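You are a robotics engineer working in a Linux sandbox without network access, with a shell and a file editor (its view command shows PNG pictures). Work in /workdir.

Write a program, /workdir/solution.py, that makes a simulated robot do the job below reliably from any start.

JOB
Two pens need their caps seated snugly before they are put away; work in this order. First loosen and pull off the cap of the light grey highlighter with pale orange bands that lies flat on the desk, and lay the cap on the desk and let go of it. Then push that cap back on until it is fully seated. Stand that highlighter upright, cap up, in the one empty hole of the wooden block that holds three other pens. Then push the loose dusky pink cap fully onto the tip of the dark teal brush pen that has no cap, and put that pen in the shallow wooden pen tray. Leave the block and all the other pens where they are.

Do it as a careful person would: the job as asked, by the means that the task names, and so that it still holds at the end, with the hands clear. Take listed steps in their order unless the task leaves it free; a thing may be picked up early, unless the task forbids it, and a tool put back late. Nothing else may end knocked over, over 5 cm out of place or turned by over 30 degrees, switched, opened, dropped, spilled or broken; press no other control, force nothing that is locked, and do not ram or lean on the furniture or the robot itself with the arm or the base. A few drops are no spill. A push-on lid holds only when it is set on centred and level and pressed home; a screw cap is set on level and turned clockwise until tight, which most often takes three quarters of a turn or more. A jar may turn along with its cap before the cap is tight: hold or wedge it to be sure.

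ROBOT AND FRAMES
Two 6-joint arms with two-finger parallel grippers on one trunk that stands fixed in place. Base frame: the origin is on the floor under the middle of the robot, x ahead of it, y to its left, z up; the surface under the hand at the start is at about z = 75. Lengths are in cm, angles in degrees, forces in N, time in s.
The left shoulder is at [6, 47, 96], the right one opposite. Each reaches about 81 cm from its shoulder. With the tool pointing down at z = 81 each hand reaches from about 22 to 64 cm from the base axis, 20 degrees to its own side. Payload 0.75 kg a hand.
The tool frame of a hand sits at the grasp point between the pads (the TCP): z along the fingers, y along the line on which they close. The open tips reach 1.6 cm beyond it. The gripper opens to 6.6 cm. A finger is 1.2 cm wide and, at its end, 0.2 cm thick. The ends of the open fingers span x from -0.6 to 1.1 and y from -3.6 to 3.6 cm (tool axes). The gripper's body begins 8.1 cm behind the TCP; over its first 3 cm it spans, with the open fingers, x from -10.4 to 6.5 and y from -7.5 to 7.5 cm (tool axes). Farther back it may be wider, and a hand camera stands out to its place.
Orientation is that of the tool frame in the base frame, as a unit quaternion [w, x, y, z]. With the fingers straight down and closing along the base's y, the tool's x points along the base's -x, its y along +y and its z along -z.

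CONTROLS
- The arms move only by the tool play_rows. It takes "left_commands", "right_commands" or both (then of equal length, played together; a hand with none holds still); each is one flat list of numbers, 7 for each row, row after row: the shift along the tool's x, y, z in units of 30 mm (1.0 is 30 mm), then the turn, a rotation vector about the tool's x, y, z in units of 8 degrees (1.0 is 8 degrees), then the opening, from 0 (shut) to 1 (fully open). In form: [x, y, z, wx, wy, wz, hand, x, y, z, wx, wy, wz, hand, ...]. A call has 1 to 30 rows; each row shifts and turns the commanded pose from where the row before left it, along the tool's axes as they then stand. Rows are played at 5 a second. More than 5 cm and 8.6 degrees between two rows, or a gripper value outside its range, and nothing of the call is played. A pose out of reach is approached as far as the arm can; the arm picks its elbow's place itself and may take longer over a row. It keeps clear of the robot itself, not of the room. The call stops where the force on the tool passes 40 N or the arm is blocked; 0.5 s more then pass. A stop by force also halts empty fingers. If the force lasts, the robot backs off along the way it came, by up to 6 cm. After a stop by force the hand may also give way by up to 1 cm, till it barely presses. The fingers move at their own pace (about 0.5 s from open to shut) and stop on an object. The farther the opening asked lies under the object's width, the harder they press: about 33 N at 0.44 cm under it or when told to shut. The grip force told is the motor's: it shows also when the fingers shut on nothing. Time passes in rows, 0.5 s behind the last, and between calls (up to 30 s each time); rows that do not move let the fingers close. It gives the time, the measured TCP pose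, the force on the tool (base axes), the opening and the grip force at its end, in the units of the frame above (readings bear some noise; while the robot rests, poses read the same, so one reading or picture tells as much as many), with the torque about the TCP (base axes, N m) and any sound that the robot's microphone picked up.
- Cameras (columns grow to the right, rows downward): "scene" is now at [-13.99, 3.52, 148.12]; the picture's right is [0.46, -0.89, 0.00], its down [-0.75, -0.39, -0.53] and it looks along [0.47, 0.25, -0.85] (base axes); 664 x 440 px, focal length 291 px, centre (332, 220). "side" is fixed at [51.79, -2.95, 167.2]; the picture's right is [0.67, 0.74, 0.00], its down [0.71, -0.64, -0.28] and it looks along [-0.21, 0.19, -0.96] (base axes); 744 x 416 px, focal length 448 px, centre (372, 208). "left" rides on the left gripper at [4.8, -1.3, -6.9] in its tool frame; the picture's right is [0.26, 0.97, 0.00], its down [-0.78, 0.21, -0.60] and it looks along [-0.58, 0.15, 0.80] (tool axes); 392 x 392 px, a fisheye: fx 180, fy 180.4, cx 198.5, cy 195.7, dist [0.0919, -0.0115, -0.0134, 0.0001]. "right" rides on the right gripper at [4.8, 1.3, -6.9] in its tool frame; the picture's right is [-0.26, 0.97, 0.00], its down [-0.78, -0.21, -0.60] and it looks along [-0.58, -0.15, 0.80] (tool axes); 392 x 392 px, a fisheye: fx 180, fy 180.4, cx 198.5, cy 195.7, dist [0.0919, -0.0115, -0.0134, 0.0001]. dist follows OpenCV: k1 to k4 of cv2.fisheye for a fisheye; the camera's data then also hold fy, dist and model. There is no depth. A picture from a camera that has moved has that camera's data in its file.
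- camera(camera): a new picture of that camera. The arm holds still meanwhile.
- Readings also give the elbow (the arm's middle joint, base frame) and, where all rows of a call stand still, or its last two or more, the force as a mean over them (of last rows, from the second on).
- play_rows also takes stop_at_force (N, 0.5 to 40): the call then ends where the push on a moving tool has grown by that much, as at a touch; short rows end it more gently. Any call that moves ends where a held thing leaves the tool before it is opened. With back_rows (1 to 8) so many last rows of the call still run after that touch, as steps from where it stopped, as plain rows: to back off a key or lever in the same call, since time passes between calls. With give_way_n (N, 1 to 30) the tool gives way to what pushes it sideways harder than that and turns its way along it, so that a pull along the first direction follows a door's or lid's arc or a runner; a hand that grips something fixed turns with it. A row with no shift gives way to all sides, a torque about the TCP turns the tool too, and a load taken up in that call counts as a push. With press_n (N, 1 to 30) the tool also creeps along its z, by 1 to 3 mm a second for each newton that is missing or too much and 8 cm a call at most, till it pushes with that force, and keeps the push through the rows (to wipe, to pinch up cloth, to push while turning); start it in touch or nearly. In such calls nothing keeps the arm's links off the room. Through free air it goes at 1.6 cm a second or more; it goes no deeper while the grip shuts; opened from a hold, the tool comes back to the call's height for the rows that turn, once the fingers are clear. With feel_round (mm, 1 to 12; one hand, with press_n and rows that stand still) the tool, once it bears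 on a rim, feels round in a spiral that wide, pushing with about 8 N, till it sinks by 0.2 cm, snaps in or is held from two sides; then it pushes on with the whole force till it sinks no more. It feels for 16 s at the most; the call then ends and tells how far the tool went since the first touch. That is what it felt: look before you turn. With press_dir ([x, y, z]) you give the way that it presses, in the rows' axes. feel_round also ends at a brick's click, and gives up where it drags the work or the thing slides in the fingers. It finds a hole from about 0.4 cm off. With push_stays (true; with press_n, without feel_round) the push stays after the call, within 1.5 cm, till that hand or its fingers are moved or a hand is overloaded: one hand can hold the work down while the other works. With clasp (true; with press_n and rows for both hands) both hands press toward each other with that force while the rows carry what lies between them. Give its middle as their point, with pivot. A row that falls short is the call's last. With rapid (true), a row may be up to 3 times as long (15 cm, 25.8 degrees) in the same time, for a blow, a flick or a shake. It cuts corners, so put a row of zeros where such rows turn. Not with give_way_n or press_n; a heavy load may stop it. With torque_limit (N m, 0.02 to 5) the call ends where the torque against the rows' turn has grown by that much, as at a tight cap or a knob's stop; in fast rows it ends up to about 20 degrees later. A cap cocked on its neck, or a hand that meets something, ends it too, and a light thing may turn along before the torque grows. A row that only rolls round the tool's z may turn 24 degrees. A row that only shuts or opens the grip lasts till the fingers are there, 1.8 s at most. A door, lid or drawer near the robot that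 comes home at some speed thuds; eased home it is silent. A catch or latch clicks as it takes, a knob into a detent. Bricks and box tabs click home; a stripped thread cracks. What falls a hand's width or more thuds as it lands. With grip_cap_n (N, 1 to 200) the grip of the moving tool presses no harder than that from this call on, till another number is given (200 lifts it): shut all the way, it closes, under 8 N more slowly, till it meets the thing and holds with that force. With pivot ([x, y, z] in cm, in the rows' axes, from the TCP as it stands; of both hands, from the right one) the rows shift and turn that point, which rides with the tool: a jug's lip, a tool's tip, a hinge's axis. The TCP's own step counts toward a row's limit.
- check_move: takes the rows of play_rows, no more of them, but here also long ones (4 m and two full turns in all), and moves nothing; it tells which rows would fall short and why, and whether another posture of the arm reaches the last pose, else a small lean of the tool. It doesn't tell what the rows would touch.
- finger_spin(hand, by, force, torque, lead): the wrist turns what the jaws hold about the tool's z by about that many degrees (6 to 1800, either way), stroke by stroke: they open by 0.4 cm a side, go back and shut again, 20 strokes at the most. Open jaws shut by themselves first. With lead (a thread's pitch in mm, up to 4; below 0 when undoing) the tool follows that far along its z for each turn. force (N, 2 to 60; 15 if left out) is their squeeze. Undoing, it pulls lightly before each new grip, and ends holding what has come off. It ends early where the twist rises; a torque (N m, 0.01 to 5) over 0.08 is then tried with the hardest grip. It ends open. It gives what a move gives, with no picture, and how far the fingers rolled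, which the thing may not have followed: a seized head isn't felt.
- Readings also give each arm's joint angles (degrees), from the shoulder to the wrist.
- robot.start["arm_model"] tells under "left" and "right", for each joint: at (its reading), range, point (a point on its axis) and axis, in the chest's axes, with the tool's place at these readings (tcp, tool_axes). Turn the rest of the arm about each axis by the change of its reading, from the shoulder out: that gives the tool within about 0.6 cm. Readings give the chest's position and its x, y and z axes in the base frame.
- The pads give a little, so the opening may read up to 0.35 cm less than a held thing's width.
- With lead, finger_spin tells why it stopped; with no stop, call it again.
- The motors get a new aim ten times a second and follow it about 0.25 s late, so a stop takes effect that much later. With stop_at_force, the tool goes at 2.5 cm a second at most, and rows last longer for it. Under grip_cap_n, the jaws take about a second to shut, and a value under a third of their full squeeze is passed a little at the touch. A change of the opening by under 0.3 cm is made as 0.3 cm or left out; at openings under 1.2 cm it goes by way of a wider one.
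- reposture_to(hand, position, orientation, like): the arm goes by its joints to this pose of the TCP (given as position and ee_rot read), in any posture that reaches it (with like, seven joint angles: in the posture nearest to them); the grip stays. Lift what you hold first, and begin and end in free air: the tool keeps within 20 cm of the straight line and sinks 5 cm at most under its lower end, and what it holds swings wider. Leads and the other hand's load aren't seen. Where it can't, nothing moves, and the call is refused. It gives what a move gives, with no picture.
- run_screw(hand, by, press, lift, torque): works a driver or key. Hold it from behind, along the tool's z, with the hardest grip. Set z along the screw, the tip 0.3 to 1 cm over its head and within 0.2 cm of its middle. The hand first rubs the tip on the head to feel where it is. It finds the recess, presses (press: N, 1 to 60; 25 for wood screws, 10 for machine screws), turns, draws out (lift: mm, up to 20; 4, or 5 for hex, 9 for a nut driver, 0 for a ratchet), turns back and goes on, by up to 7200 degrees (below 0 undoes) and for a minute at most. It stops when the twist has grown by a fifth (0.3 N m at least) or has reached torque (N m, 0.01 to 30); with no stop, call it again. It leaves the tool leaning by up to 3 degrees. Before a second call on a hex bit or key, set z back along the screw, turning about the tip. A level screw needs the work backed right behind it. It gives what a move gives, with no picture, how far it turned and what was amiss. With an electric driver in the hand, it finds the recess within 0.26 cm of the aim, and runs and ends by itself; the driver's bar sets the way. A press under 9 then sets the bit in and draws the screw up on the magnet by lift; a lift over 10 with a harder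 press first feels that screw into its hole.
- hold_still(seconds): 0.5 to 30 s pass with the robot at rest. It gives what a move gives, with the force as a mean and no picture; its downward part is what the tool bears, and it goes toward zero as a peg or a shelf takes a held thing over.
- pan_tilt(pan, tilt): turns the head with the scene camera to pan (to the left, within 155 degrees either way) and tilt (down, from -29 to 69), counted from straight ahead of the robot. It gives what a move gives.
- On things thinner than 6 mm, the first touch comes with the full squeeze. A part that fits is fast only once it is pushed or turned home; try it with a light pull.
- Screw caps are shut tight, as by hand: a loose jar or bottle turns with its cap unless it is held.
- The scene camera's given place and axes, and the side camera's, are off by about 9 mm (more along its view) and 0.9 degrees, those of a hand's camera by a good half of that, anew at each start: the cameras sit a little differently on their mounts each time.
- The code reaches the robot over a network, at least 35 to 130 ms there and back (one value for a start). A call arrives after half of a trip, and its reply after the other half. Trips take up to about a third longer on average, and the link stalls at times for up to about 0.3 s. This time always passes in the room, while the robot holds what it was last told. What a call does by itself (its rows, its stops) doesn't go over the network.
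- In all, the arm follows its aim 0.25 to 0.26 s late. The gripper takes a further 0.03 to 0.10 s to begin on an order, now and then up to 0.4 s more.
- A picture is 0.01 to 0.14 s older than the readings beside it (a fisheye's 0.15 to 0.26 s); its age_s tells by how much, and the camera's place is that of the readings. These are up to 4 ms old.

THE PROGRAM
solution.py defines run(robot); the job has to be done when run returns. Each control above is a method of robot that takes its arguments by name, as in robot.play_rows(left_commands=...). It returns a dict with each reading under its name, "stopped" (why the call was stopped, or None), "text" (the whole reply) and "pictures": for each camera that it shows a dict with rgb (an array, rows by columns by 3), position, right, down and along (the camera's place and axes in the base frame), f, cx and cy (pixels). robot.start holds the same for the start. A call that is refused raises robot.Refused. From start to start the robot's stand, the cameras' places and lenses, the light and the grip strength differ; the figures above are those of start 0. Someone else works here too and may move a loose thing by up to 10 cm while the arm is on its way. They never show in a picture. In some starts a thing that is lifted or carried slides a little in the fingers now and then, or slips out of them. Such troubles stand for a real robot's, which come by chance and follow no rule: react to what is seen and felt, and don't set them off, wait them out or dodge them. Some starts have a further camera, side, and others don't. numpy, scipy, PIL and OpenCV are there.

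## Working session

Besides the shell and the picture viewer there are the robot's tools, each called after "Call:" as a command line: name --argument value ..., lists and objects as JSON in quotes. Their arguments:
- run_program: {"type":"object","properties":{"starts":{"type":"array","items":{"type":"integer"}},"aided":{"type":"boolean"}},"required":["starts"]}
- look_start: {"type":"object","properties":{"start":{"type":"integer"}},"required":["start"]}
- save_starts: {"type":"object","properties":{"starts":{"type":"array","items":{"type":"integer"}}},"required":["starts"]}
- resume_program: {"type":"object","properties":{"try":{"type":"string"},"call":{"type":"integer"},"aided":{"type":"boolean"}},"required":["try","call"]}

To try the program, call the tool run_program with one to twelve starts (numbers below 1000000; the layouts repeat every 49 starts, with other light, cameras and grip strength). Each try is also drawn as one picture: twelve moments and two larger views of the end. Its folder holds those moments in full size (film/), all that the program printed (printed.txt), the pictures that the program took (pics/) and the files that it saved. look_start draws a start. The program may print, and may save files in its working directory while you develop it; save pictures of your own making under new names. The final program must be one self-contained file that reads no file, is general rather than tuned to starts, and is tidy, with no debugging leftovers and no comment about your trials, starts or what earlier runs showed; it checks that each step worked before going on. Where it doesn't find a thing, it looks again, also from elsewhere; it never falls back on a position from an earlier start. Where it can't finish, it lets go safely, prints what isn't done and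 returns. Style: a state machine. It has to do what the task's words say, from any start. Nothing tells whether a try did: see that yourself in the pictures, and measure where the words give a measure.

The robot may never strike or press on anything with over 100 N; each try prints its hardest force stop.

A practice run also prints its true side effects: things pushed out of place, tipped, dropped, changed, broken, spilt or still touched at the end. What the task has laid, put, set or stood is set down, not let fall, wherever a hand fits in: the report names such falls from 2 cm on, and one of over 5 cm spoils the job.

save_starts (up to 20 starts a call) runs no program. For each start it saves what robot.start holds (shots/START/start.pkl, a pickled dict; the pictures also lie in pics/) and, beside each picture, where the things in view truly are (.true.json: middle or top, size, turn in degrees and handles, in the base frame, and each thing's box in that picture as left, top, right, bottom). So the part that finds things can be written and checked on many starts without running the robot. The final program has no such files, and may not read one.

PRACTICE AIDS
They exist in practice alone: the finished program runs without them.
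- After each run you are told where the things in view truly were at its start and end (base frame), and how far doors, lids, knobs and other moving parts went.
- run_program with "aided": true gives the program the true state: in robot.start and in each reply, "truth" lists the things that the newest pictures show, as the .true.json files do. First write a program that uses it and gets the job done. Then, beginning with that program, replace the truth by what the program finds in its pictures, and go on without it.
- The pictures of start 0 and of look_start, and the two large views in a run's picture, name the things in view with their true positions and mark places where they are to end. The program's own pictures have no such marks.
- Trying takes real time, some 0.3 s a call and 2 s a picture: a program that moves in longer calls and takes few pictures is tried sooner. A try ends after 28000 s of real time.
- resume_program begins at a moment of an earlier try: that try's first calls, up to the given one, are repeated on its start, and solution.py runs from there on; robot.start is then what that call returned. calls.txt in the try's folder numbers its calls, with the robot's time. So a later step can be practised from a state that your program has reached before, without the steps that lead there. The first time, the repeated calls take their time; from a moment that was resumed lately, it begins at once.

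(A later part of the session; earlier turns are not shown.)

Call:
run_program --starts '[2001,2002,2003,13377,24816,48151,90210,123456,271828,414213,662607,867530]'

```text
start 2001: the program ran to its end; ended at 689 s after 308 calls; force stops 0; side effects: none; picture: runs/036_start2001/film.png
truly, at the start (base frame, cm): apricot highlighter middle [54.2, -8.0, 75.6], turned -90.0 degrees; marker stand's hole top [52.0, -0.9, 75.4], turned -90.0 degrees; rose brush pen middle [54.1, 18.0, 75.5], turned -90.0 degrees; pen tray top [33.0, 21.0, 75.5], turned -90.0 degrees; blush highlighter cap middle [51.9, 1.7, 87.2], turned 0.0 degrees; sepia fineliner cap middle [51.9, 4.3, 87.2], turned 0.0 degrees; rose pen cap middle [35.6, 2.0, 75.6], turned -90.0 degrees; black fineliner cap middle [51.9, 6.9, 87.2], turned 0.0 degrees; blush highlighter middle [52.0, 1.7, 81.6], turned 0.0 degrees; eraser middle [25.0, -23.0, 75.6], turned -90.0 degrees; sepia fineliner middle [52.0, 4.3, 81.6], turned 0.0 degrees; black fineliner middle [52.0, 6.9, 81.6], turned 0.0 degrees; marker stand middle [52.0, 3.0, 77.9], turned -90.0 degrees; misspelt label middle [49.5, -19.0, 75.0], turned -66.0 degrees; cocoa brush pen middle [32.6, 23.4, 76.0], turned -90.0 degrees; mist brush pen middle [32.7, 21.3, 76.0], turned -90.0 degrees
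truly, at the end (base frame, cm): apricot highlighter middle [52.0, -0.9, 81.6], turned -18.0 degrees; marker stand's hole top [52.1, -0.9, 75.4], turned -90.0 degrees; rose brush pen middle [33.7, 13.6, 76.1], turned -72.0 degrees; pen tray top [33.0, 21.0, 75.5], turned -90.0 degrees; moss brush pen middle [32.5, 31.6, 76.0], turned -90.0 degrees; coral brush pen middle [32.6, 29.5, 76.0], turned -90.0 degrees; moss pen cap middle [40.0, 31.6, 76.1], turned -90.0 degrees; plum brush pen middle [32.7, 27.5, 76.0], turned -90.0 degrees; coral pen cap middle [40.1, 29.5, 76.1], turned -90.0 degrees; sky brush pen middle [32.5, 25.4, 76.0], turned -90.0 degrees; plum pen cap middle [40.2, 27.5, 76.1], turned -90.0 degrees; cocoa brush pen middle [32.6, 23.4, 76.0], turned -90.0 degrees; sky pen cap middle [40.0, 25.4, 76.1], turned -90.0 degrees; eraser middle [25.0, -23.0, 75.6], turned -90.0 degrees; mist brush pen middle [32.7, 21.3, 76.0], turned -90.0 degrees; cocoa pen cap middle [40.1, 23.4, 76.1], turned -90.0 degrees
truly, parts that move: print key slides from 0 (shut) to 2 (open) mm: -0 at the start, -0 to -0 on the way, -0 at the end; label printer's power key slides from 0 (shut) to 2 (open) mm: -0 at the start, -0 to -0 on the way, -0 at the end; cassette flap turns from 0 (shut) to 110 (open) degrees: -0 at the start, -0 to -0 on the way, -0 at the end

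start 2002: the program ran to its end; ended at 688 s after 311 calls; force stops 0; side effects: none; picture: runs/036_start2002/film.png
truly, at the start (base frame, cm): apricot highlighter middle [54.2, -8.0, 75.6], turned -90.0 degrees; marker stand's hole top [52.0, -0.9, 75.4], turned -90.0 degrees; rose brush pen middle [54.1, 18.0, 75.5], turned -90.0 degrees; pen tray top [33.0, 21.0, 75.5], turned -90.0 degrees; blush highlighter cap middle [51.9, 1.7, 87.2], turned 0.0 degrees; sepia fineliner cap middle [51.9, 4.3, 87.2], turned 0.0 degrees; black fineliner cap middle [51.9, 6.9, 87.2], turned 0.0 degrees; rose pen cap middle [35.6, 2.0, 75.6], turned -90.0 degrees; brick brush pen middle [32.5, 19.3, 76.0], turned -90.0 degrees; mist brush pen middle [32.7, 21.3, 76.0], turned -90.0 degrees; cocoa brush pen middle [32.6, 23.4, 76.0], turned -90.0 degrees; pen tray middle [33.0, 21.0, 75.8], turned -90.0 degrees; eraser middle [25.0, -23.0, 75.6], turned -90.0 degrees; sky brush pen middle [32.5, 25.4, 76.0], turned -90.0 degrees; brick pen cap middle [40.0, 19.3, 76.1], turned -90.0 degrees; blush highlighter middle [52.0, 1.7, 81.6], turned 0.0 degrees
truly, at the end (base frame, cm): apricot highlighter middle [51.9, -1.0, 81.6], turned -28.0 degrees; marker stand's hole top [51.9, -0.9, 75.4], turned -90.0 degrees; rose brush pen middle [33.7, 13.5, 76.1], turned -109.0 degrees; pen tray top [33.0, 21.0, 75.5], turned -90.0 degrees; moss brush pen middle [32.5, 31.6, 76.0], turned -90.0 degrees; coral brush pen middle [32.6, 29.5, 76.0], turned -90.0 degrees; moss pen cap middle [40.0, 31.6, 76.1], turned -90.0 degrees; plum brush pen middle [32.7, 27.5, 76.0], turned -90.0 degrees; coral pen cap middle [40.1, 29.5, 76.1], turned -90.0 degrees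; sky brush pen middle [32.5, 25.4, 76.0], turned -90.0 degrees; plum pen cap middle [40.2, 27.5, 76.1], turned -90.0 degrees; cocoa brush pen middle [32.6, 23.4, 76.0], turned -90.0 degrees; sky pen cap middle [40.0, 25.4, 76.1], turned -90.0 degrees; eraser middle [25.0, -23.0, 75.6], turned -90.0 degrees; mist brush pen middle [32.7, 21.3, 76.0], turned -90.0 degrees; cocoa pen cap middle [40.1, 23.4, 76.1], turned -90.0 degrees
truly, parts that move: print key slides from 0 (shut) to 2 (open) mm: -0 at the start, -0 to -0 on the way, -0 at the end; label printer's power key slides from 0 (shut) to 2 (open) mm: -0 at the start, -0 to -0 on the way, -0 at the end; cassette flap turns from 0 (shut) to 110 (open) degrees: -0 at the start, -0 to -0 on the way, -0 at the end

start 2003: the program ran to its end; ended at 990 s after 504 calls; force stops 0; side effects: none; picture: runs/036_start2003/film.png
truly, at the start (base frame, cm): apricot highlighter middle [54.2, -8.0, 75.6], turned -90.0 degrees; marker stand's hole top [52.0, -0.9, 75.4], turned -90.0 degrees; rose brush pen middle [54.1, 18.0, 75.5], turned -90.0 degrees; pen tray top [33.0, 21.0, 75.5], turned -90.0 degrees; black fineliner cap middle [51.9, 6.9, 87.2], turned 0.0 degrees; brick pen cap middle [40.0, 19.3, 76.1], turned -90.0 degrees; mist pen cap middle [40.2, 21.3, 76.1], turned -90.0 degrees; cocoa pen cap middle [40.1, 23.4, 76.1], turned -90.0 degrees; brick brush pen middle [32.5, 19.3, 76.0], turned -90.0 degrees; mist brush pen middle [32.7, 21.3, 76.0], turned -90.0 degrees; sky pen cap middle [40.0, 25.4, 76.1], turned -90.0 degrees; pen tray middle [33.0, 21.0, 75.8], turned -90.0 degrees; sepia fineliner cap middle [51.9, 4.3, 87.2], turned 0.0 degrees; cocoa brush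 pen middle [32.6, 23.4, 76.0], turned -90.0 degrees; sky brush pen middle [32.5, 25.4, 76.0], turned -90.0 degrees; plum pen cap middle [40.2, 27.5, 76.1], turned -90.0 degrees
truly, at the end (base frame, cm): apricot highlighter middle [52.2, -0.9, 81.6], turned -10.0 degrees; marker stand's hole top [52.1, -0.9, 75.4], turned -89.0 degrees; rose brush pen middle [33.5, 13.2, 76.1], turned -72.0 degrees; pen tray top [33.0, 21.0, 75.5], turned -90.0 degrees; moss brush pen middle [32.5, 31.6, 76.0], turned -90.0 degrees; coral brush pen middle [32.6, 29.5, 76.0], turned -90.0 degrees; moss pen cap middle [40.0, 31.6, 76.1], turned -90.0 degrees; plum brush pen middle [32.7, 27.5, 76.0], turned -90.0 degrees; coral pen cap middle [40.1, 29.5, 76.1], turned -90.0 degrees; sky brush pen middle [32.5, 25.4, 76.0], turned -90.0 degrees; plum pen cap middle [40.2, 27.5, 76.1], turned -90.0 degrees; cocoa brush pen middle [32.6, 23.4, 76.0], turned -90.0 degrees; sky pen cap middle [40.0, 25.4, 76.1], turned -90.0 degrees; eraser middle [25.0, -23.0, 75.6], turned -90.0 degrees; mist brush pen middle [32.7, 21.3, 76.0], turned -90.0 degrees; cocoa pen cap middle [40.1, 23.4, 76.1], turned -90.0 degrees
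truly, parts that move: print key slides from 0 (shut) to 2 (open) mm: -0 at the start, -0 to -0 on the way, -0 at the end; label printer's power key slides from 0 (shut) to 2 (open) mm: -0 at the start, -0 to -0 on the way, -0 at the end; cassette flap turns from 0 (shut) to 110 (open) degrees: -0 at the start, -0 to -0 on the way, -0 at the end
recap: the highlighter's cap does not go over the tip

start 13377: the program ran to its end; ended at 747 s after 341 calls; force stops 0; side effects: none; picture: runs/036_start13377/film.png
truly, at the start (base frame, cm): apricot highlighter middle [54.2, -3.0, 75.6], turned -90.0 degrees; marker stand's hole top [52.0, 4.1, 75.4], turned -90.0 degrees; rose brush pen middle [54.1, 23.0, 75.5], turned -90.0 degrees; pen tray top [33.0, 26.0, 75.5], turned -90.0 degrees; coral pen cap middle [40.1, 34.5, 76.1], turned -90.0 degrees; plum pen cap middle [40.2, 32.5, 76.1], turned -90.0 degrees; moss pen cap middle [40.0, 36.6, 76.1], turned -90.0 degrees; sky pen cap middle [40.0, 30.4, 76.1], turned -90.0 degrees; cocoa pen cap middle [40.1, 28.4, 76.1], turned -90.0 degrees; blush highlighter cap middle [51.9, 6.7, 87.2], turned 0.0 degrees; mist pen cap middle [40.2, 26.3, 76.1], turned -90.0 degrees; brick pen cap middle [40.0, 24.3, 76.1], turned -90.0 degrees; black fineliner cap middle [51.9, 11.9, 87.2], turned 0.0 degrees; sepia fineliner cap middle [51.9, 9.3, 87.2], turned 0.0 degrees; coral brush pen middle [32.6, 34.5, 76.0], turned -90.0 degrees; plum brush pen middle [32.7, 32.5, 76.0], turned -90.0 degrees
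truly, at the end (base frame, cm): apricot highlighter middle [51.7, 4.0, 81.6], turned -9.0 degrees; marker stand's hole top [51.8, 4.1, 75.4], turned -91.0 degrees; rose brush pen middle [33.8, 18.1, 76.1], turned -108.0 degrees; pen tray top [33.0, 26.0, 75.5], turned -90.0 degrees; moss brush pen middle [32.5, 36.6, 76.0], turned -90.0 degrees; coral brush pen middle [32.6, 34.5, 76.0], turned -90.0 degrees; plum brush pen middle [32.7, 32.5, 76.0], turned -90.0 degrees; sky brush pen middle [32.5, 30.4, 76.0], turned -90.0 degrees; moss pen cap middle [40.0, 36.6, 76.1], turned -90.0 degrees; coral pen cap middle [40.1, 34.5, 76.1], turned -90.0 degrees; cocoa brush pen middle [32.6, 28.4, 76.0], turned -90.0 degrees; plum pen cap middle [40.2, 32.5, 76.1], turned -90.0 degrees; sky pen cap middle [40.0, 30.4, 76.1], turned -90.0 degrees; mist brush pen middle [32.7, 26.3, 76.0], turned -90.0 degrees; cocoa pen cap middle [40.1, 28.4, 76.1], turned -90.0 degrees; pen tray middle [33.0, 26.0, 75.8], turned -90.0 degrees
truly, parts that move: print key slides from 0 (shut) to 2 (open) mm: -0 at the start, -0 to -0 on the way, -0 at the end; label printer's power key slides from 0 (shut) to 2 (open) mm: -0 at the start, -0 to -0 on the way, -0 at the end; cassette flap turns from 0 (shut) to 110 (open) degrees: -0 at the start, -0 to -0 on the way, -0 at the end

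start 24816: the program ran to its end; ended at 697 s after 316 calls; force stops 0; side effects: none; picture: runs/036_start24816/film.png
truly, at the start (base frame, cm): apricot highlighter middle [54.2, -13.0, 75.6], turned -90.0 degrees; marker stand's hole top [52.0, -5.9, 75.4], turned -90.0 degrees; rose brush pen middle [54.0, 13.0, 75.5], turned -90.0 degrees; pen tray top [33.0, 16.0, 75.5], turned -90.0 degrees; blush highlighter cap middle [51.9, -3.3, 87.2], turned 0.0 degrees; sepia fineliner cap middle [51.9, -0.7, 87.2], turned 0.0 degrees; rose pen cap middle [35.6, -3.0, 75.6], turned -90.0 degrees; cocoa pen cap middle [40.1, 18.4, 76.1], turned -90.0 degrees; sky pen cap middle [40.0, 20.4, 76.1], turned -90.0 degrees; black fineliner cap middle [51.9, 1.9, 87.2], turned 0.0 degrees; mist pen cap middle [40.2, 16.3, 76.1], turned -90.0 degrees; plum pen cap middle [40.2, 22.5, 76.1], turned -90.0 degrees; cocoa brush pen middle [32.6, 18.4, 76.0], turned -90.0 degrees; sky brush pen middle [32.5, 20.4, 76.0], turned -90.0 degrees; brick pen cap middle [40.0, 14.3, 76.1], turned -90.0 degrees; mist brush pen middle [32.7, 16.3, 76.0], turned -90.0 degrees
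truly, at the end (base frame, cm): apricot highlighter middle [52.0, -5.8, 81.6], turned 11.0 degrees; marker stand's hole top [52.0, -5.9, 75.4], turned -90.0 degrees; rose brush pen middle [33.6, 8.2, 76.1], turned -110.0 degrees; pen tray top [33.0, 16.0, 75.5], turned -90.0 degrees; moss brush pen middle [32.5, 26.6, 76.0], turned -90.0 degrees; eraser middle [25.0, -28.0, 75.6], turned -90.0 degrees; coral brush pen middle [32.6, 24.5, 76.0], turned -90.0 degrees; moss pen cap middle [40.0, 26.6, 76.1], turned -90.0 degrees; plum brush pen middle [32.7, 22.5, 76.0], turned -90.0 degrees; coral pen cap middle [40.1, 24.5, 76.1], turned -90.0 degrees; sky brush pen middle [32.5, 20.4, 76.0], turned -90.0 degrees; plum pen cap middle [40.2, 22.5, 76.1], turned -90.0 degrees; cocoa brush pen middle [32.6, 18.4, 76.0], turned -90.0 degrees; sky pen cap middle [40.0, 20.4, 76.1], turned -90.0 degrees; bookmark ribbon middle [51.9, 36.1, 75.1], its own corners [[55.2, 36.6, 75.6], [55.0, 37.5, 75.6], [48.6, 35.6, 75.0], [48.9, 34.8, 75.0]], 100% lying open; mist brush pen middle [32.7, 16.3, 76.0], turned -90.0 degrees
truly, parts that move: print key slides from 0 (shut) to 2 (open) mm: -0 at the start, -0 to -0 on the way, -0 at the end; label printer's power key slides from 0 (shut) to 2 (open) mm: -0 at the start, -0 to -0 on the way, -0 at the end; cassette flap turns from 0 (shut) to 110 (open) degrees: -0 at the start, -0 to -0 on the way, -0 at the end

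start 48151: the program ran to its end; ended at 652 s after 305 calls; force stops 0; side effects: none; picture: runs/036_start48151/film.png
truly, at the start (base frame, cm): apricot highlighter middle [54.2, -8.0, 75.6], turned -90.0 degrees; marker stand's hole top [52.0, -0.9, 75.4], turned -90.0 degrees; rose brush pen middle [54.0, 18.0, 75.5], turned -90.0 degrees; pen tray top [33.0, 21.0, 75.5], turned -90.0 degrees; black fineliner cap middle [51.9, 6.9, 87.2], turned 0.0 degrees; cocoa pen cap middle [40.1, 23.4, 76.1], turned -90.0 degrees; cocoa brush pen middle [32.6, 23.4, 76.0], turned -90.0 degrees; mist pen cap middle [40.2, 21.3, 76.1], turned -90.0 degrees; mist brush pen middle [32.7, 21.3, 76.0], turned -90.0 degrees; sky pen cap middle [40.0, 25.4, 76.1], turned -90.0 degrees; sky brush pen middle [32.5, 25.4, 76.0], turned -90.0 degrees; brick pen cap middle [40.0, 19.3, 76.1], turned -90.0 degrees; brick brush pen middle [32.5, 19.3, 76.0], turned -90.0 degrees; plum pen cap middle [40.2, 27.5, 76.1], turned -90.0 degrees; plum brush pen middle [32.7, 27.5, 76.0], turned -90.0 degrees; pen tray middle [33.0, 21.0, 75.8], turned -90.0 degrees
truly, at the end (base frame, cm): apricot highlighter middle [52.3, -1.1, 81.6], turned -7.0 degrees; marker stand's hole top [52.2, -1.0, 75.4], turned -89.0 degrees; rose brush pen middle [33.5, 13.8, 76.1], turned -73.0 degrees; pen tray top [33.0, 21.0, 75.5], turned -90.0 degrees; moss brush pen middle [32.5, 31.6, 76.0], turned -90.0 degrees; coral brush pen middle [32.6, 29.5, 76.0], turned -90.0 degrees; moss pen cap middle [40.0, 31.6, 76.1], turned -90.0 degrees; plum brush pen middle [32.7, 27.5, 76.0], turned -90.0 degrees; coral pen cap middle [40.1, 29.5, 76.1], turned -90.0 degrees; sky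 brush pen middle [32.5, 25.4, 76.0], turned -90.0 degrees; plum pen cap middle [40.2, 27.5, 76.1], turned -90.0 degrees; cocoa brush pen middle [32.6, 23.4, 76.0], turned -90.0 degrees; sky pen cap middle [40.0, 25.4, 76.1], turned -90.0 degrees; eraser middle [25.0, -23.0, 75.6], turned -90.0 degrees; mist brush pen middle [32.7, 21.3, 76.0], turned -90.0 degrees; cocoa pen cap middle [40.1, 23.4, 76.1], turned -90.0 degrees
truly, parts that move: print key slides from 0 (shut) to 2 (open) mm: -0 at the start, -0 to -0 on the way, -0 at the end; label printer's power key slides from 0 (shut) to 2 (open) mm: -0 at the start, -0 to -0 on the way, -0 at the end; cassette flap turns from 0 (shut) to 110 (open) degrees: -0 at the start, -0 to -0 on the way, -0 at the end

start 90210: the program ran to its end; ended at 671 s after 322 calls; force stops 0; side effects: none; picture: runs/036_start90210/film.png
truly, at the start (base frame, cm): apricot highlighter middle [54.2, -13.0, 75.6], turned -90.0 degrees; marker stand's hole top [52.0, -5.9, 75.4], turned -90.0 degrees; rose brush pen middle [54.0, 13.0, 75.5], turned -90.0 degrees; pen tray top [33.0, 16.0, 75.5], turned -90.0 degrees; brick brush pen middle [32.5, 14.3, 76.0], turned -90.0 degrees; black fineliner cap middle [51.9, 1.9, 87.2], turned 0.0 degrees; mist brush pen middle [32.7, 16.3, 76.0], turned -90.0 degrees; cocoa brush pen middle [32.6, 18.4, 76.0], turned -90.0 degrees; pen tray middle [33.0, 16.0, 75.8], turned -90.0 degrees; brick pen cap middle [40.0, 14.3, 76.1], turned -90.0 degrees; sky brush pen middle [32.5, 20.4, 76.0], turned -90.0 degrees; sepia fineliner cap middle [51.9, -0.7, 87.2], turned 0.0 degrees; mist pen cap middle [40.2, 16.3, 76.1], turned -90.0 degrees; cocoa pen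 cap middle [40.1, 18.4, 76.1], turned -90.0 degrees; plum brush pen middle [32.7, 22.5, 76.0], turned -90.0 degrees; sky pen cap middle [40.0, 20.4, 76.1], turned -90.0 degrees
truly, at the end (base frame, cm): apricot highlighter middle [52.0, -5.8, 81.6], turned -64.0 degrees; marker stand's hole top [52.0, -6.0, 75.4], turned -90.0 degrees; rose brush pen middle [33.1, 8.7, 76.1], turned -70.0 degrees; pen tray top [33.0, 16.0, 75.5], turned -90.0 degrees; moss brush pen middle [32.5, 26.6, 76.0], turned -90.0 degrees; eraser middle [25.0, -28.0, 75.6], turned -90.0 degrees; coral brush pen middle [32.6, 24.5, 76.0], turned -90.0 degrees; moss pen cap middle [40.0, 26.6, 76.1], turned -90.0 degrees; plum brush pen middle [32.7, 22.5, 76.0], turned -90.0 degrees; coral pen cap middle [40.1, 24.5, 76.1], turned -90.0 degrees; sky brush pen middle [32.5, 20.4, 76.0], turned -90.0 degrees; plum pen cap middle [40.2, 22.5, 76.1], turned -90.0 degrees; bookmark ribbon middle [51.9, 36.1, 75.1], its own corners [[55.2, 36.6, 75.6], [55.0, 37.4, 75.6], [48.6, 35.6, 75.0], [48.9, 34.8, 75.0]], 100% lying open; cocoa brush pen middle [32.6, 18.4, 76.0], turned -90.0 degrees; sky pen cap middle [40.0, 20.4, 76.1], turned -90.0 degrees; cocoa pen cap middle [40.1, 18.4, 76.1], turned -90.0 degrees
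truly, parts that move: print key slides from 0 (shut) to 2 (open) mm: -0 at the start, -0 to -0 on the way, -0 at the end; label printer's power key slides from 0 (shut) to 2 (open) mm: -0 at the start, -0 to -0 on the way, -0 at the end; cassette flap turns from 0 (shut) to 110 (open) degrees: -0 at the start, -0 to -0 on the way, -0 at the end

start 123456: the program ran to its end; ended at 699 s after 333 calls; force stops 0; side effects: none; picture: runs/036_start123456/film.png
truly, at the start (base frame, cm): apricot highlighter middle [54.2, -13.0, 75.6], turned -90.0 degrees; marker stand's hole top [52.0, -5.9, 75.4], turned -90.0 degrees; rose brush pen middle [54.0, 13.0, 75.5], turned -90.0 degrees; pen tray top [33.0, 16.0, 75.5], turned -90.0 degrees; brick brush pen middle [32.5, 14.3, 76.0], turned -90.0 degrees; mist brush pen middle [32.7, 16.3, 76.0], turned -90.0 degrees; black fineliner cap middle [51.9, 1.9, 87.2], turned 0.0 degrees; cocoa brush pen middle [32.6, 18.4, 76.0], turned -90.0 degrees; pen tray middle [33.0, 16.0, 75.8], turned -90.0 degrees; sky brush pen middle [32.5, 20.4, 76.0], turned -90.0 degrees; sepia fineliner cap middle [51.9, -0.7, 87.2], turned 0.0 degrees; plum brush pen middle [32.7, 22.5, 76.0], turned -90.0 degrees; brick pen cap middle [40.0, 14.3, 76.1], turned -90.0 degrees; blush highlighter cap middle [51.9, -3.3, 87.2], turned 0.0 degrees; mist pen cap middle [40.2, 16.3, 76.1], turned -90.0 degrees; coral brush pen middle [32.6, 24.5, 76.0], turned -90.0 degrees
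truly, at the end (base frame, cm): apricot highlighter middle [52.3, -6.1, 81.6], turned -1.0 degrees; marker stand's hole top [52.3, -6.0, 75.4], turned -88.0 degrees; rose brush pen middle [33.5, 8.7, 76.1], turned -70.0 degrees; pen tray top [33.0, 16.0, 75.5], turned -90.0 degrees; moss brush pen middle [32.5, 26.6, 76.0], turned -90.0 degrees; eraser middle [25.0, -28.0, 75.6], turned -90.0 degrees; coral brush pen middle [32.6, 24.5, 76.0], turned -90.0 degrees; moss pen cap middle [40.0, 26.6, 76.1], turned -90.0 degrees; plum brush pen middle [32.7, 22.5, 76.0], turned -90.0 degrees; coral pen cap middle [40.1, 24.5, 76.1], turned -90.0 degrees; sky brush pen middle [32.5, 20.4, 76.0], turned -90.0 degrees; plum pen cap middle [40.2, 22.5, 76.1], turned -90.0 degrees; bookmark ribbon middle [51.9, 36.1, 75.1], its own corners [[55.2, 36.6, 75.6], [55.0, 37.4, 75.6], [48.6, 35.6, 75.0], [48.9, 34.8, 75.0]], 100% lying open; cocoa brush pen middle [32.6, 18.4, 76.0], turned -90.0 degrees; sky pen cap middle [40.0, 20.4, 76.1], turned -90.0 degrees; cocoa pen cap middle [40.1, 18.4, 76.1], turned -90.0 degrees
truly, parts that move: print key slides from 0 (shut) to 2 (open) mm: -0 at the start, -0 to -0 on the way, -0 at the end; label printer's power key slides from 0 (shut) to 2 (open) mm: -0 at the start, -0 to -0 on the way, -0 at the end; cassette flap turns from 0 (shut) to 110 (open) degrees: -0 at the start, -0 to -0 on the way, -0 at the end

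start 271828: the program ran to its end; ended at 707 s after 325 calls; force stops 0; side effects: none; picture: runs/036_start271828/film.png
truly, at the start (base frame, cm): apricot highlighter middle [54.2, -13.0, 75.6], turned -90.0 degrees; marker stand's hole top [52.0, -5.9, 75.4], turned -90.0 degrees; rose brush pen middle [54.0, 13.0, 75.5], turned -90.0 degrees; pen tray top [33.0, 16.0, 75.5], turned -90.0 degrees; mist brush pen middle [32.7, 16.3, 76.0], turned -90.0 degrees; brick brush pen middle [32.5, 14.3, 76.0], turned -90.0 degrees; cocoa brush pen middle [32.6, 18.4, 76.0], turned -90.0 degrees; sky brush pen middle [32.5, 20.4, 76.0], turned -90.0 degrees; pen tray middle [33.0, 16.0, 75.8], turned -90.0 degrees; plum brush pen middle [32.7, 22.5, 76.0], turned -90.0 degrees; brick pen cap middle [40.0, 14.3, 76.1], turned -90.0 degrees; mist pen cap middle [40.2, 16.3, 76.1], turned -90.0 degrees; cocoa pen cap middle [40.1, 18.4, 76.1], turned -90.0 degrees; coral brush pen middle [32.6, 24.5, 76.0], turned -90.0 degrees; sky pen cap middle [40.0, 20.4, 76.1], turned -90.0 degrees; black fineliner cap middle [51.9, 1.9, 87.2], turned 0.0 degrees
truly, at the end (base frame, cm): apricot highlighter middle [52.3, -5.9, 81.6], turned -13.0 degrees; marker stand's hole top [52.2, -5.9, 75.4], turned -89.0 degrees; rose brush pen middle [33.5, 8.9, 76.1], turned -70.0 degrees; pen tray top [33.0, 16.0, 75.5], turned -90.0 degrees; moss brush pen middle [32.5, 26.6, 76.0], turned -90.0 degrees; eraser middle [25.0, -28.0, 75.6], turned -90.0 degrees; coral brush pen middle [32.6, 24.5, 76.0], turned -90.0 degrees; moss pen cap middle [40.0, 26.6, 76.1], turned -90.0 degrees; plum brush pen middle [32.7, 22.5, 76.0], turned -90.0 degrees; coral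 pen cap middle [40.1, 24.5, 76.1], turned -90.0 degrees; sky brush pen middle [32.5, 20.4, 76.0], turned -90.0 degrees; plum pen cap middle [40.2, 22.5, 76.1], turned -90.0 degrees; bookmark ribbon middle [51.9, 36.1, 75.1], its own corners [[55.2, 36.6, 75.6], [55.0, 37.5, 75.6], [48.6, 35.6, 75.0], [48.9, 34.8, 75.0]], 100% lying open; cocoa brush pen middle [32.6, 18.4, 76.0], turned -90.0 degrees; sky pen cap middle [40.0, 20.4, 76.1], turned -90.0 degrees; cocoa pen cap middle [40.1, 18.4, 76.1], turned -90.0 degrees
truly, parts that move: print key slides from 0 (shut) to 2 (open) mm: -0 at the start, -0 to -0 on the way, -0 at the end; label printer's power key slides from 0 (shut) to 2 (open) mm: -0 at the start, -0 to -0 on the way, -0 at the end; cassette flap turns from 0 (shut) to 110 (open) degrees: -0 at the start, -0 to -0 on the way, -0 at the end

start 414213: the program ran to its end; ended at 702 s after 313 calls; force stops 0; side effects: none; picture: runs/036_start414213/film.png
truly, at the start (base frame, cm): apricot highlighter middle [54.2, -13.0, 75.6], turned -90.0 degrees; marker stand's hole top [52.0, -5.9, 75.4], turned -90.0 degrees; rose brush pen middle [54.0, 13.0, 75.5], turned -90.0 degrees; pen tray top [33.0, 16.0, 75.5], turned -90.0 degrees; mist pen cap middle [40.2, 16.3, 76.1], turned -90.0 degrees; cocoa pen cap middle [40.1, 18.4, 76.1], turned -90.0 degrees; brick pen cap middle [40.0, 14.3, 76.1], turned -90.0 degrees; sky pen cap middle [40.0, 20.4, 76.1], turned -90.0 degrees; plum pen cap middle [40.2, 22.5, 76.1], turned -90.0 degrees; black fineliner cap middle [51.9, 1.9, 87.2], turned 0.0 degrees; mist brush pen middle [32.7, 16.3, 76.0], turned -90.0 degrees; cocoa brush pen middle [32.6, 18.4, 76.0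], turned -90.0 degrees; brick brush pen middle [32.5, 14.3, 76.0], turned -90.0 degrees; sky brush pen middle [32.5, 20.4, 76.0], turned -90.0 degrees; coral pen cap middle [40.1, 24.5, 76.1], turned -90.0 degrees; pen tray middle [33.0, 16.0, 75.8], turned -90.0 degrees
truly, at the end (base frame, cm): apricot highlighter middle [52.1, -5.8, 81.6], turned -1.0 degrees; marker stand's hole top [52.1, -5.9, 75.4], turned -90.0 degrees; rose brush pen middle [33.6, 8.9, 76.1], turned -70.0 degrees; pen tray top [33.0, 16.0, 75.5], turned -90.0 degrees; moss brush pen middle [32.5, 26.6, 76.0], turned -90.0 degrees; eraser middle [25.0, -28.0, 75.6], turned -90.0 degrees; coral brush pen middle [32.6, 24.5, 76.0], turned -90.0 degrees; moss pen cap middle [40.0, 26.6, 76.1], turned -90.0 degrees; plum brush pen middle [32.7, 22.5, 76.0], turned -90.0 degrees; coral pen cap middle [40.1, 24.5, 76.1], turned -90.0 degrees; sky brush pen middle [32.5, 20.4, 76.0], turned -90.0 degrees; plum pen cap middle [40.2, 22.5, 76.1], turned -90.0 degrees; cocoa brush pen middle [32.6, 18.4, 76.0], turned -90.0 degrees; sky pen cap middle [40.0, 20.4, 76.1], turned -90.0 degrees; bookmark ribbon middle [51.9, 36.1, 75.1], its own corners [[55.2, 36.6, 75.6], [55.0, 37.4, 75.6], [48.6, 35.6, 75.0], [48.9, 34.8, 75.0]], 100% lying open; mist brush pen middle [32.7, 16.3, 76.0], turned -90.0 degrees
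truly, parts that move: print key slides from 0 (shut) to 2 (open) mm: -0 at the start, -0 to -0 on the way, -0 at the end; cassette flap turns from 0 (shut) to 110 (open) degrees: -0 at the start, -0 to -0 on the way, -0 at the end; label printer's power key slides from 0 (shut) to 2 (open) mm: -0 at the start, -0 to -0 on the way, -0 at the end

start 662607: the program ran to its end; ended at 727 s after 332 calls; force stops 0; side effects: none; picture: runs/036_start662607/film.png
truly, at the start (base frame, cm): apricot highlighter middle [54.2, -8.0, 75.6], turned -90.0 degrees; marker stand's hole top [52.0, -0.9, 75.4], turned -90.0 degrees; rose brush pen middle [54.1, 18.0, 75.5], turned -90.0 degrees; pen tray top [33.0, 21.0, 75.5], turned -90.0 degrees; mist pen cap middle [40.2, 21.3, 76.1], turned -90.0 degrees; brick pen cap middle [40.0, 19.3, 76.1], turned -90.0 degrees; cocoa pen cap middle [40.1, 23.4, 76.1], turned -90.0 degrees; mist brush pen middle [32.7, 21.3, 76.0], turned -90.0 degrees; brick brush pen middle [32.5, 19.3, 76.0], turned -90.0 degrees; cocoa brush pen middle [32.6, 23.4, 76.0], turned -90.0 degrees; blush highlighter cap middle [51.9, 1.7, 87.2], turned 0.0 degrees; sky pen cap middle [40.0, 25.4, 76.1], turned -90.0 degrees; pen tray middle [33.0, 21.0, 75.8], turned -90.0 degrees; sky brush pen middle [32.5, 25.4, 76.0], turned -90.0 degrees; plum pen cap middle [40.2, 27.5, 76.1], turned -90.0 degrees; black fineliner cap middle [51.9, 6.9, 87.2], turned 0.0 degrees
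truly, at the end (base frame, cm): apricot highlighter middle [51.8, -1.0, 81.6], turned -7.0 degrees; marker stand's hole top [51.9, -0.9, 75.4], turned -91.0 degrees; rose brush pen middle [33.7, 13.6, 76.1], turned -110.0 degrees; pen tray top [33.0, 21.0, 75.5], turned -90.0 degrees; moss brush pen middle [32.5, 31.6, 76.0], turned -90.0 degrees; coral brush pen middle [32.6, 29.5, 76.0], turned -90.0 degrees; moss pen cap middle [40.0, 31.6, 76.1], turned -90.0 degrees; plum brush pen middle [32.7, 27.5, 76.0], turned -90.0 degrees; coral pen cap middle [40.1, 29.5, 76.1], turned -90.0 degrees; sky brush pen middle [32.5, 25.4, 76.0], turned -90.0 degrees; plum pen cap middle [40.2, 27.5, 76.1], turned -90.0 degrees; cocoa brush pen middle [32.6, 23.4, 76.0], turned -90.0 degrees; sky pen cap middle [40.0, 25.4, 76.1], turned -90.0 degrees; eraser middle [25.0, -23.0, 75.6], turned -90.0 degrees; mist brush pen middle [32.7, 21.3, 76.0], turned -90.0 degrees; cocoa pen cap middle [40.1, 23.4, 76.1], turned -90.0 degrees
truly, parts that move: print key slides from 0 (shut) to 2 (open) mm: -0 at the start, -0 to -0 on the way, -0 at the end; label printer's power key slides from 0 (shut) to 2 (open) mm: -0 at the start, -0 to -0 on the way, -0 at the end; cassette flap turns from 0 (shut) to 110 (open) degrees: -0 at the start, -0 to -0 on the way, -0 at the end

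start 867530: the program ran to its end; ended at 668 s after 311 calls; force stops 0; side effects: none; picture: runs/036_start867530/film.png
truly, at the start (base frame, cm): apricot highlighter middle [54.2, -8.0, 75.6], turned -90.0 degrees; marker stand's hole top [52.0, -0.9, 75.4], turned -90.0 degrees; rose brush pen middle [54.0, 18.0, 75.5], turned -90.0 degrees; pen tray top [33.0, 21.0, 75.5], turned -90.0 degrees; black fineliner cap middle [51.9, 6.9, 87.2], turned 0.0 degrees; blush highlighter cap middle [51.9, 1.7, 87.2], turned 0.0 degrees; brick brush pen middle [32.5, 19.3, 76.0], turned -90.0 degrees; sepia fineliner cap middle [51.9, 4.3, 87.2], turned 0.0 degrees; mist brush pen middle [32.7, 21.3, 76.0], turned -90.0 degrees; cocoa brush pen middle [32.6, 23.4, 76.0], turned -90.0 degrees; rose pen cap middle [35.6, 2.0, 75.6], turned -90.0 degrees; pen tray middle [33.0, 21.0, 75.8], turned -90.0 degrees; sky brush pen middle [32.5, 25.4, 76.0], turned -90.0 degrees; brick pen cap middle [40.0, 19.3, 76.1], turned -90.0 degrees; mist pen cap middle [40.2, 21.3, 76.1], turned -90.0 degrees; plum brush pen middle [32.7, 27.5, 76.0], turned -90.0 degrees
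truly, at the end (base frame, cm): apricot highlighter middle [51.9, -1.0, 81.6], turned -4.0 degrees; marker stand's hole top [52.0, -0.9, 75.4], turned -90.0 degrees; rose brush pen middle [33.7, 13.5, 76.1], turned -110.0 degrees; pen tray top [33.0, 21.0, 75.5], turned -90.0 degrees; moss brush pen middle [32.5, 31.6, 76.0], turned -90.0 degrees; coral brush pen middle [32.6, 29.5, 76.0], turned -90.0 degrees; moss pen cap middle [40.0, 31.6, 76.1], turned -90.0 degrees; plum brush pen middle [32.7, 27.5, 76.0], turned -90.0 degrees; coral pen cap middle [40.1, 29.5, 76.1], turned -90.0 degrees; sky brush pen middle [32.5, 25.4, 76.0], turned -90.0 degrees; plum pen cap middle [40.2, 27.5, 76.1], turned -90.0 degrees; cocoa brush pen middle [32.6, 23.4, 76.0], turned -90.0 degrees; sky pen cap middle [40.0, 25.4, 76.1], turned -90.0 degrees; mist brush pen middle [32.7, 21.3, 76.0], turned -90.0 degrees; eraser middle [25.0, -23.0, 75.6], turned -90.0 degrees; cocoa pen cap middle [40.1, 23.4, 76.1], turned -90.0 degrees
truly, parts that move: print key slides from 0 (shut) to 2 (open) mm: -0 at the start, -0 to -0 on the way, -0 at the end; label printer's power key slides from 0 (shut) to 2 (open) mm: -0 at the start, -0 to -0 on the way, -0 at the end; cassette flap turns from 0 (shut) to 110 (open) degrees: -0 at the start, -0 to -0 on the way, -0 at the end
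```

```bash
cd /workdir/runs; ls 036_start2001 036_start2001/film; ls 036_start2001/pics | tail -8; tail -22 036_start2001/calls.txt | cut -c1-160; grep -c . 036_start2001/calls.txt; grep -ihE "snap|pop|heard|thud" 036_start2001/calls.txt | cut -c1-200; cat 036_start2003/printed.txt | cut -c1-300
```

```text
036_start2001:
calls.txt
film
film.png
pics
printed.txt
solution.py

036_start2001/film:
00_0s.png
01_32s.png
02_70s.png
03_99s.png
04_129s.png
05_169s.png
06_229s.png
07_288s.png
08_363s.png
09_433s.png
10_569s.png
11_689s.png
341_left.json
341_left.png
344_scene.json
344_scene.png
348_left.json
348_left.png
349_left.json
349_left.png
287 630.6 s camera
288 633.4 s play_rows
289 635.7 s play_rows
290 637.7 s play_rows
291 639.6 s play_rows
292 641.8 s play_rows
293 642.6 s play_rows
294 644.2 s play_rows
295 647.0 s play_rows
296 648.5 s play_rows
297 651.3 s play_rows
298 651.4 s camera
299 660.8 s play_rows
300 661.8 s pan_tilt
301 661.9 s camera
302 668.9 s play_rows
303 675.5 s play_rows
304 678.3 s play_rows
305 678.3 s camera
306 678.9 s camera
307 686.2 s play_rows
308 688.8 s play_rows
308
recap: the highlighter's cap does not go over the tip
```

```bash
cd /workdir/runs; cat > /workdir/dev/endm.py <<'E'
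import sys, glob, cv2, numpy as np, os
rows = []
for d in sorted(glob.glob(f'/workdir/runs/{sys.argv[1]}_start*')):
    L = sorted(glob.glob(d + '/pics/*_left.png'), key=lambda f: int(os.path.basename(f).split('_')[0]))
    tray, block = cv2.imread(L[-3]), cv2.imread(L[-1])
    im = np.hstack([tray[20:320, 40:352], block[20:320, 90:300]])
    cv2.putText(im, d.split('start')[1], (4, 18), 0, .6, (255, 255, 255), 2)
    rows.append(im)
while len(rows) % 3: rows.append(np.zeros_like(rows[0]))
cv2.imwrite('/workdir/m.png', np.vstack([np.hstack(rows[k:k + 3]) for k in range(0, len(rows), 3)]))
E
python /workdir/dev/endm.py 036
```

```text
(no output)
```

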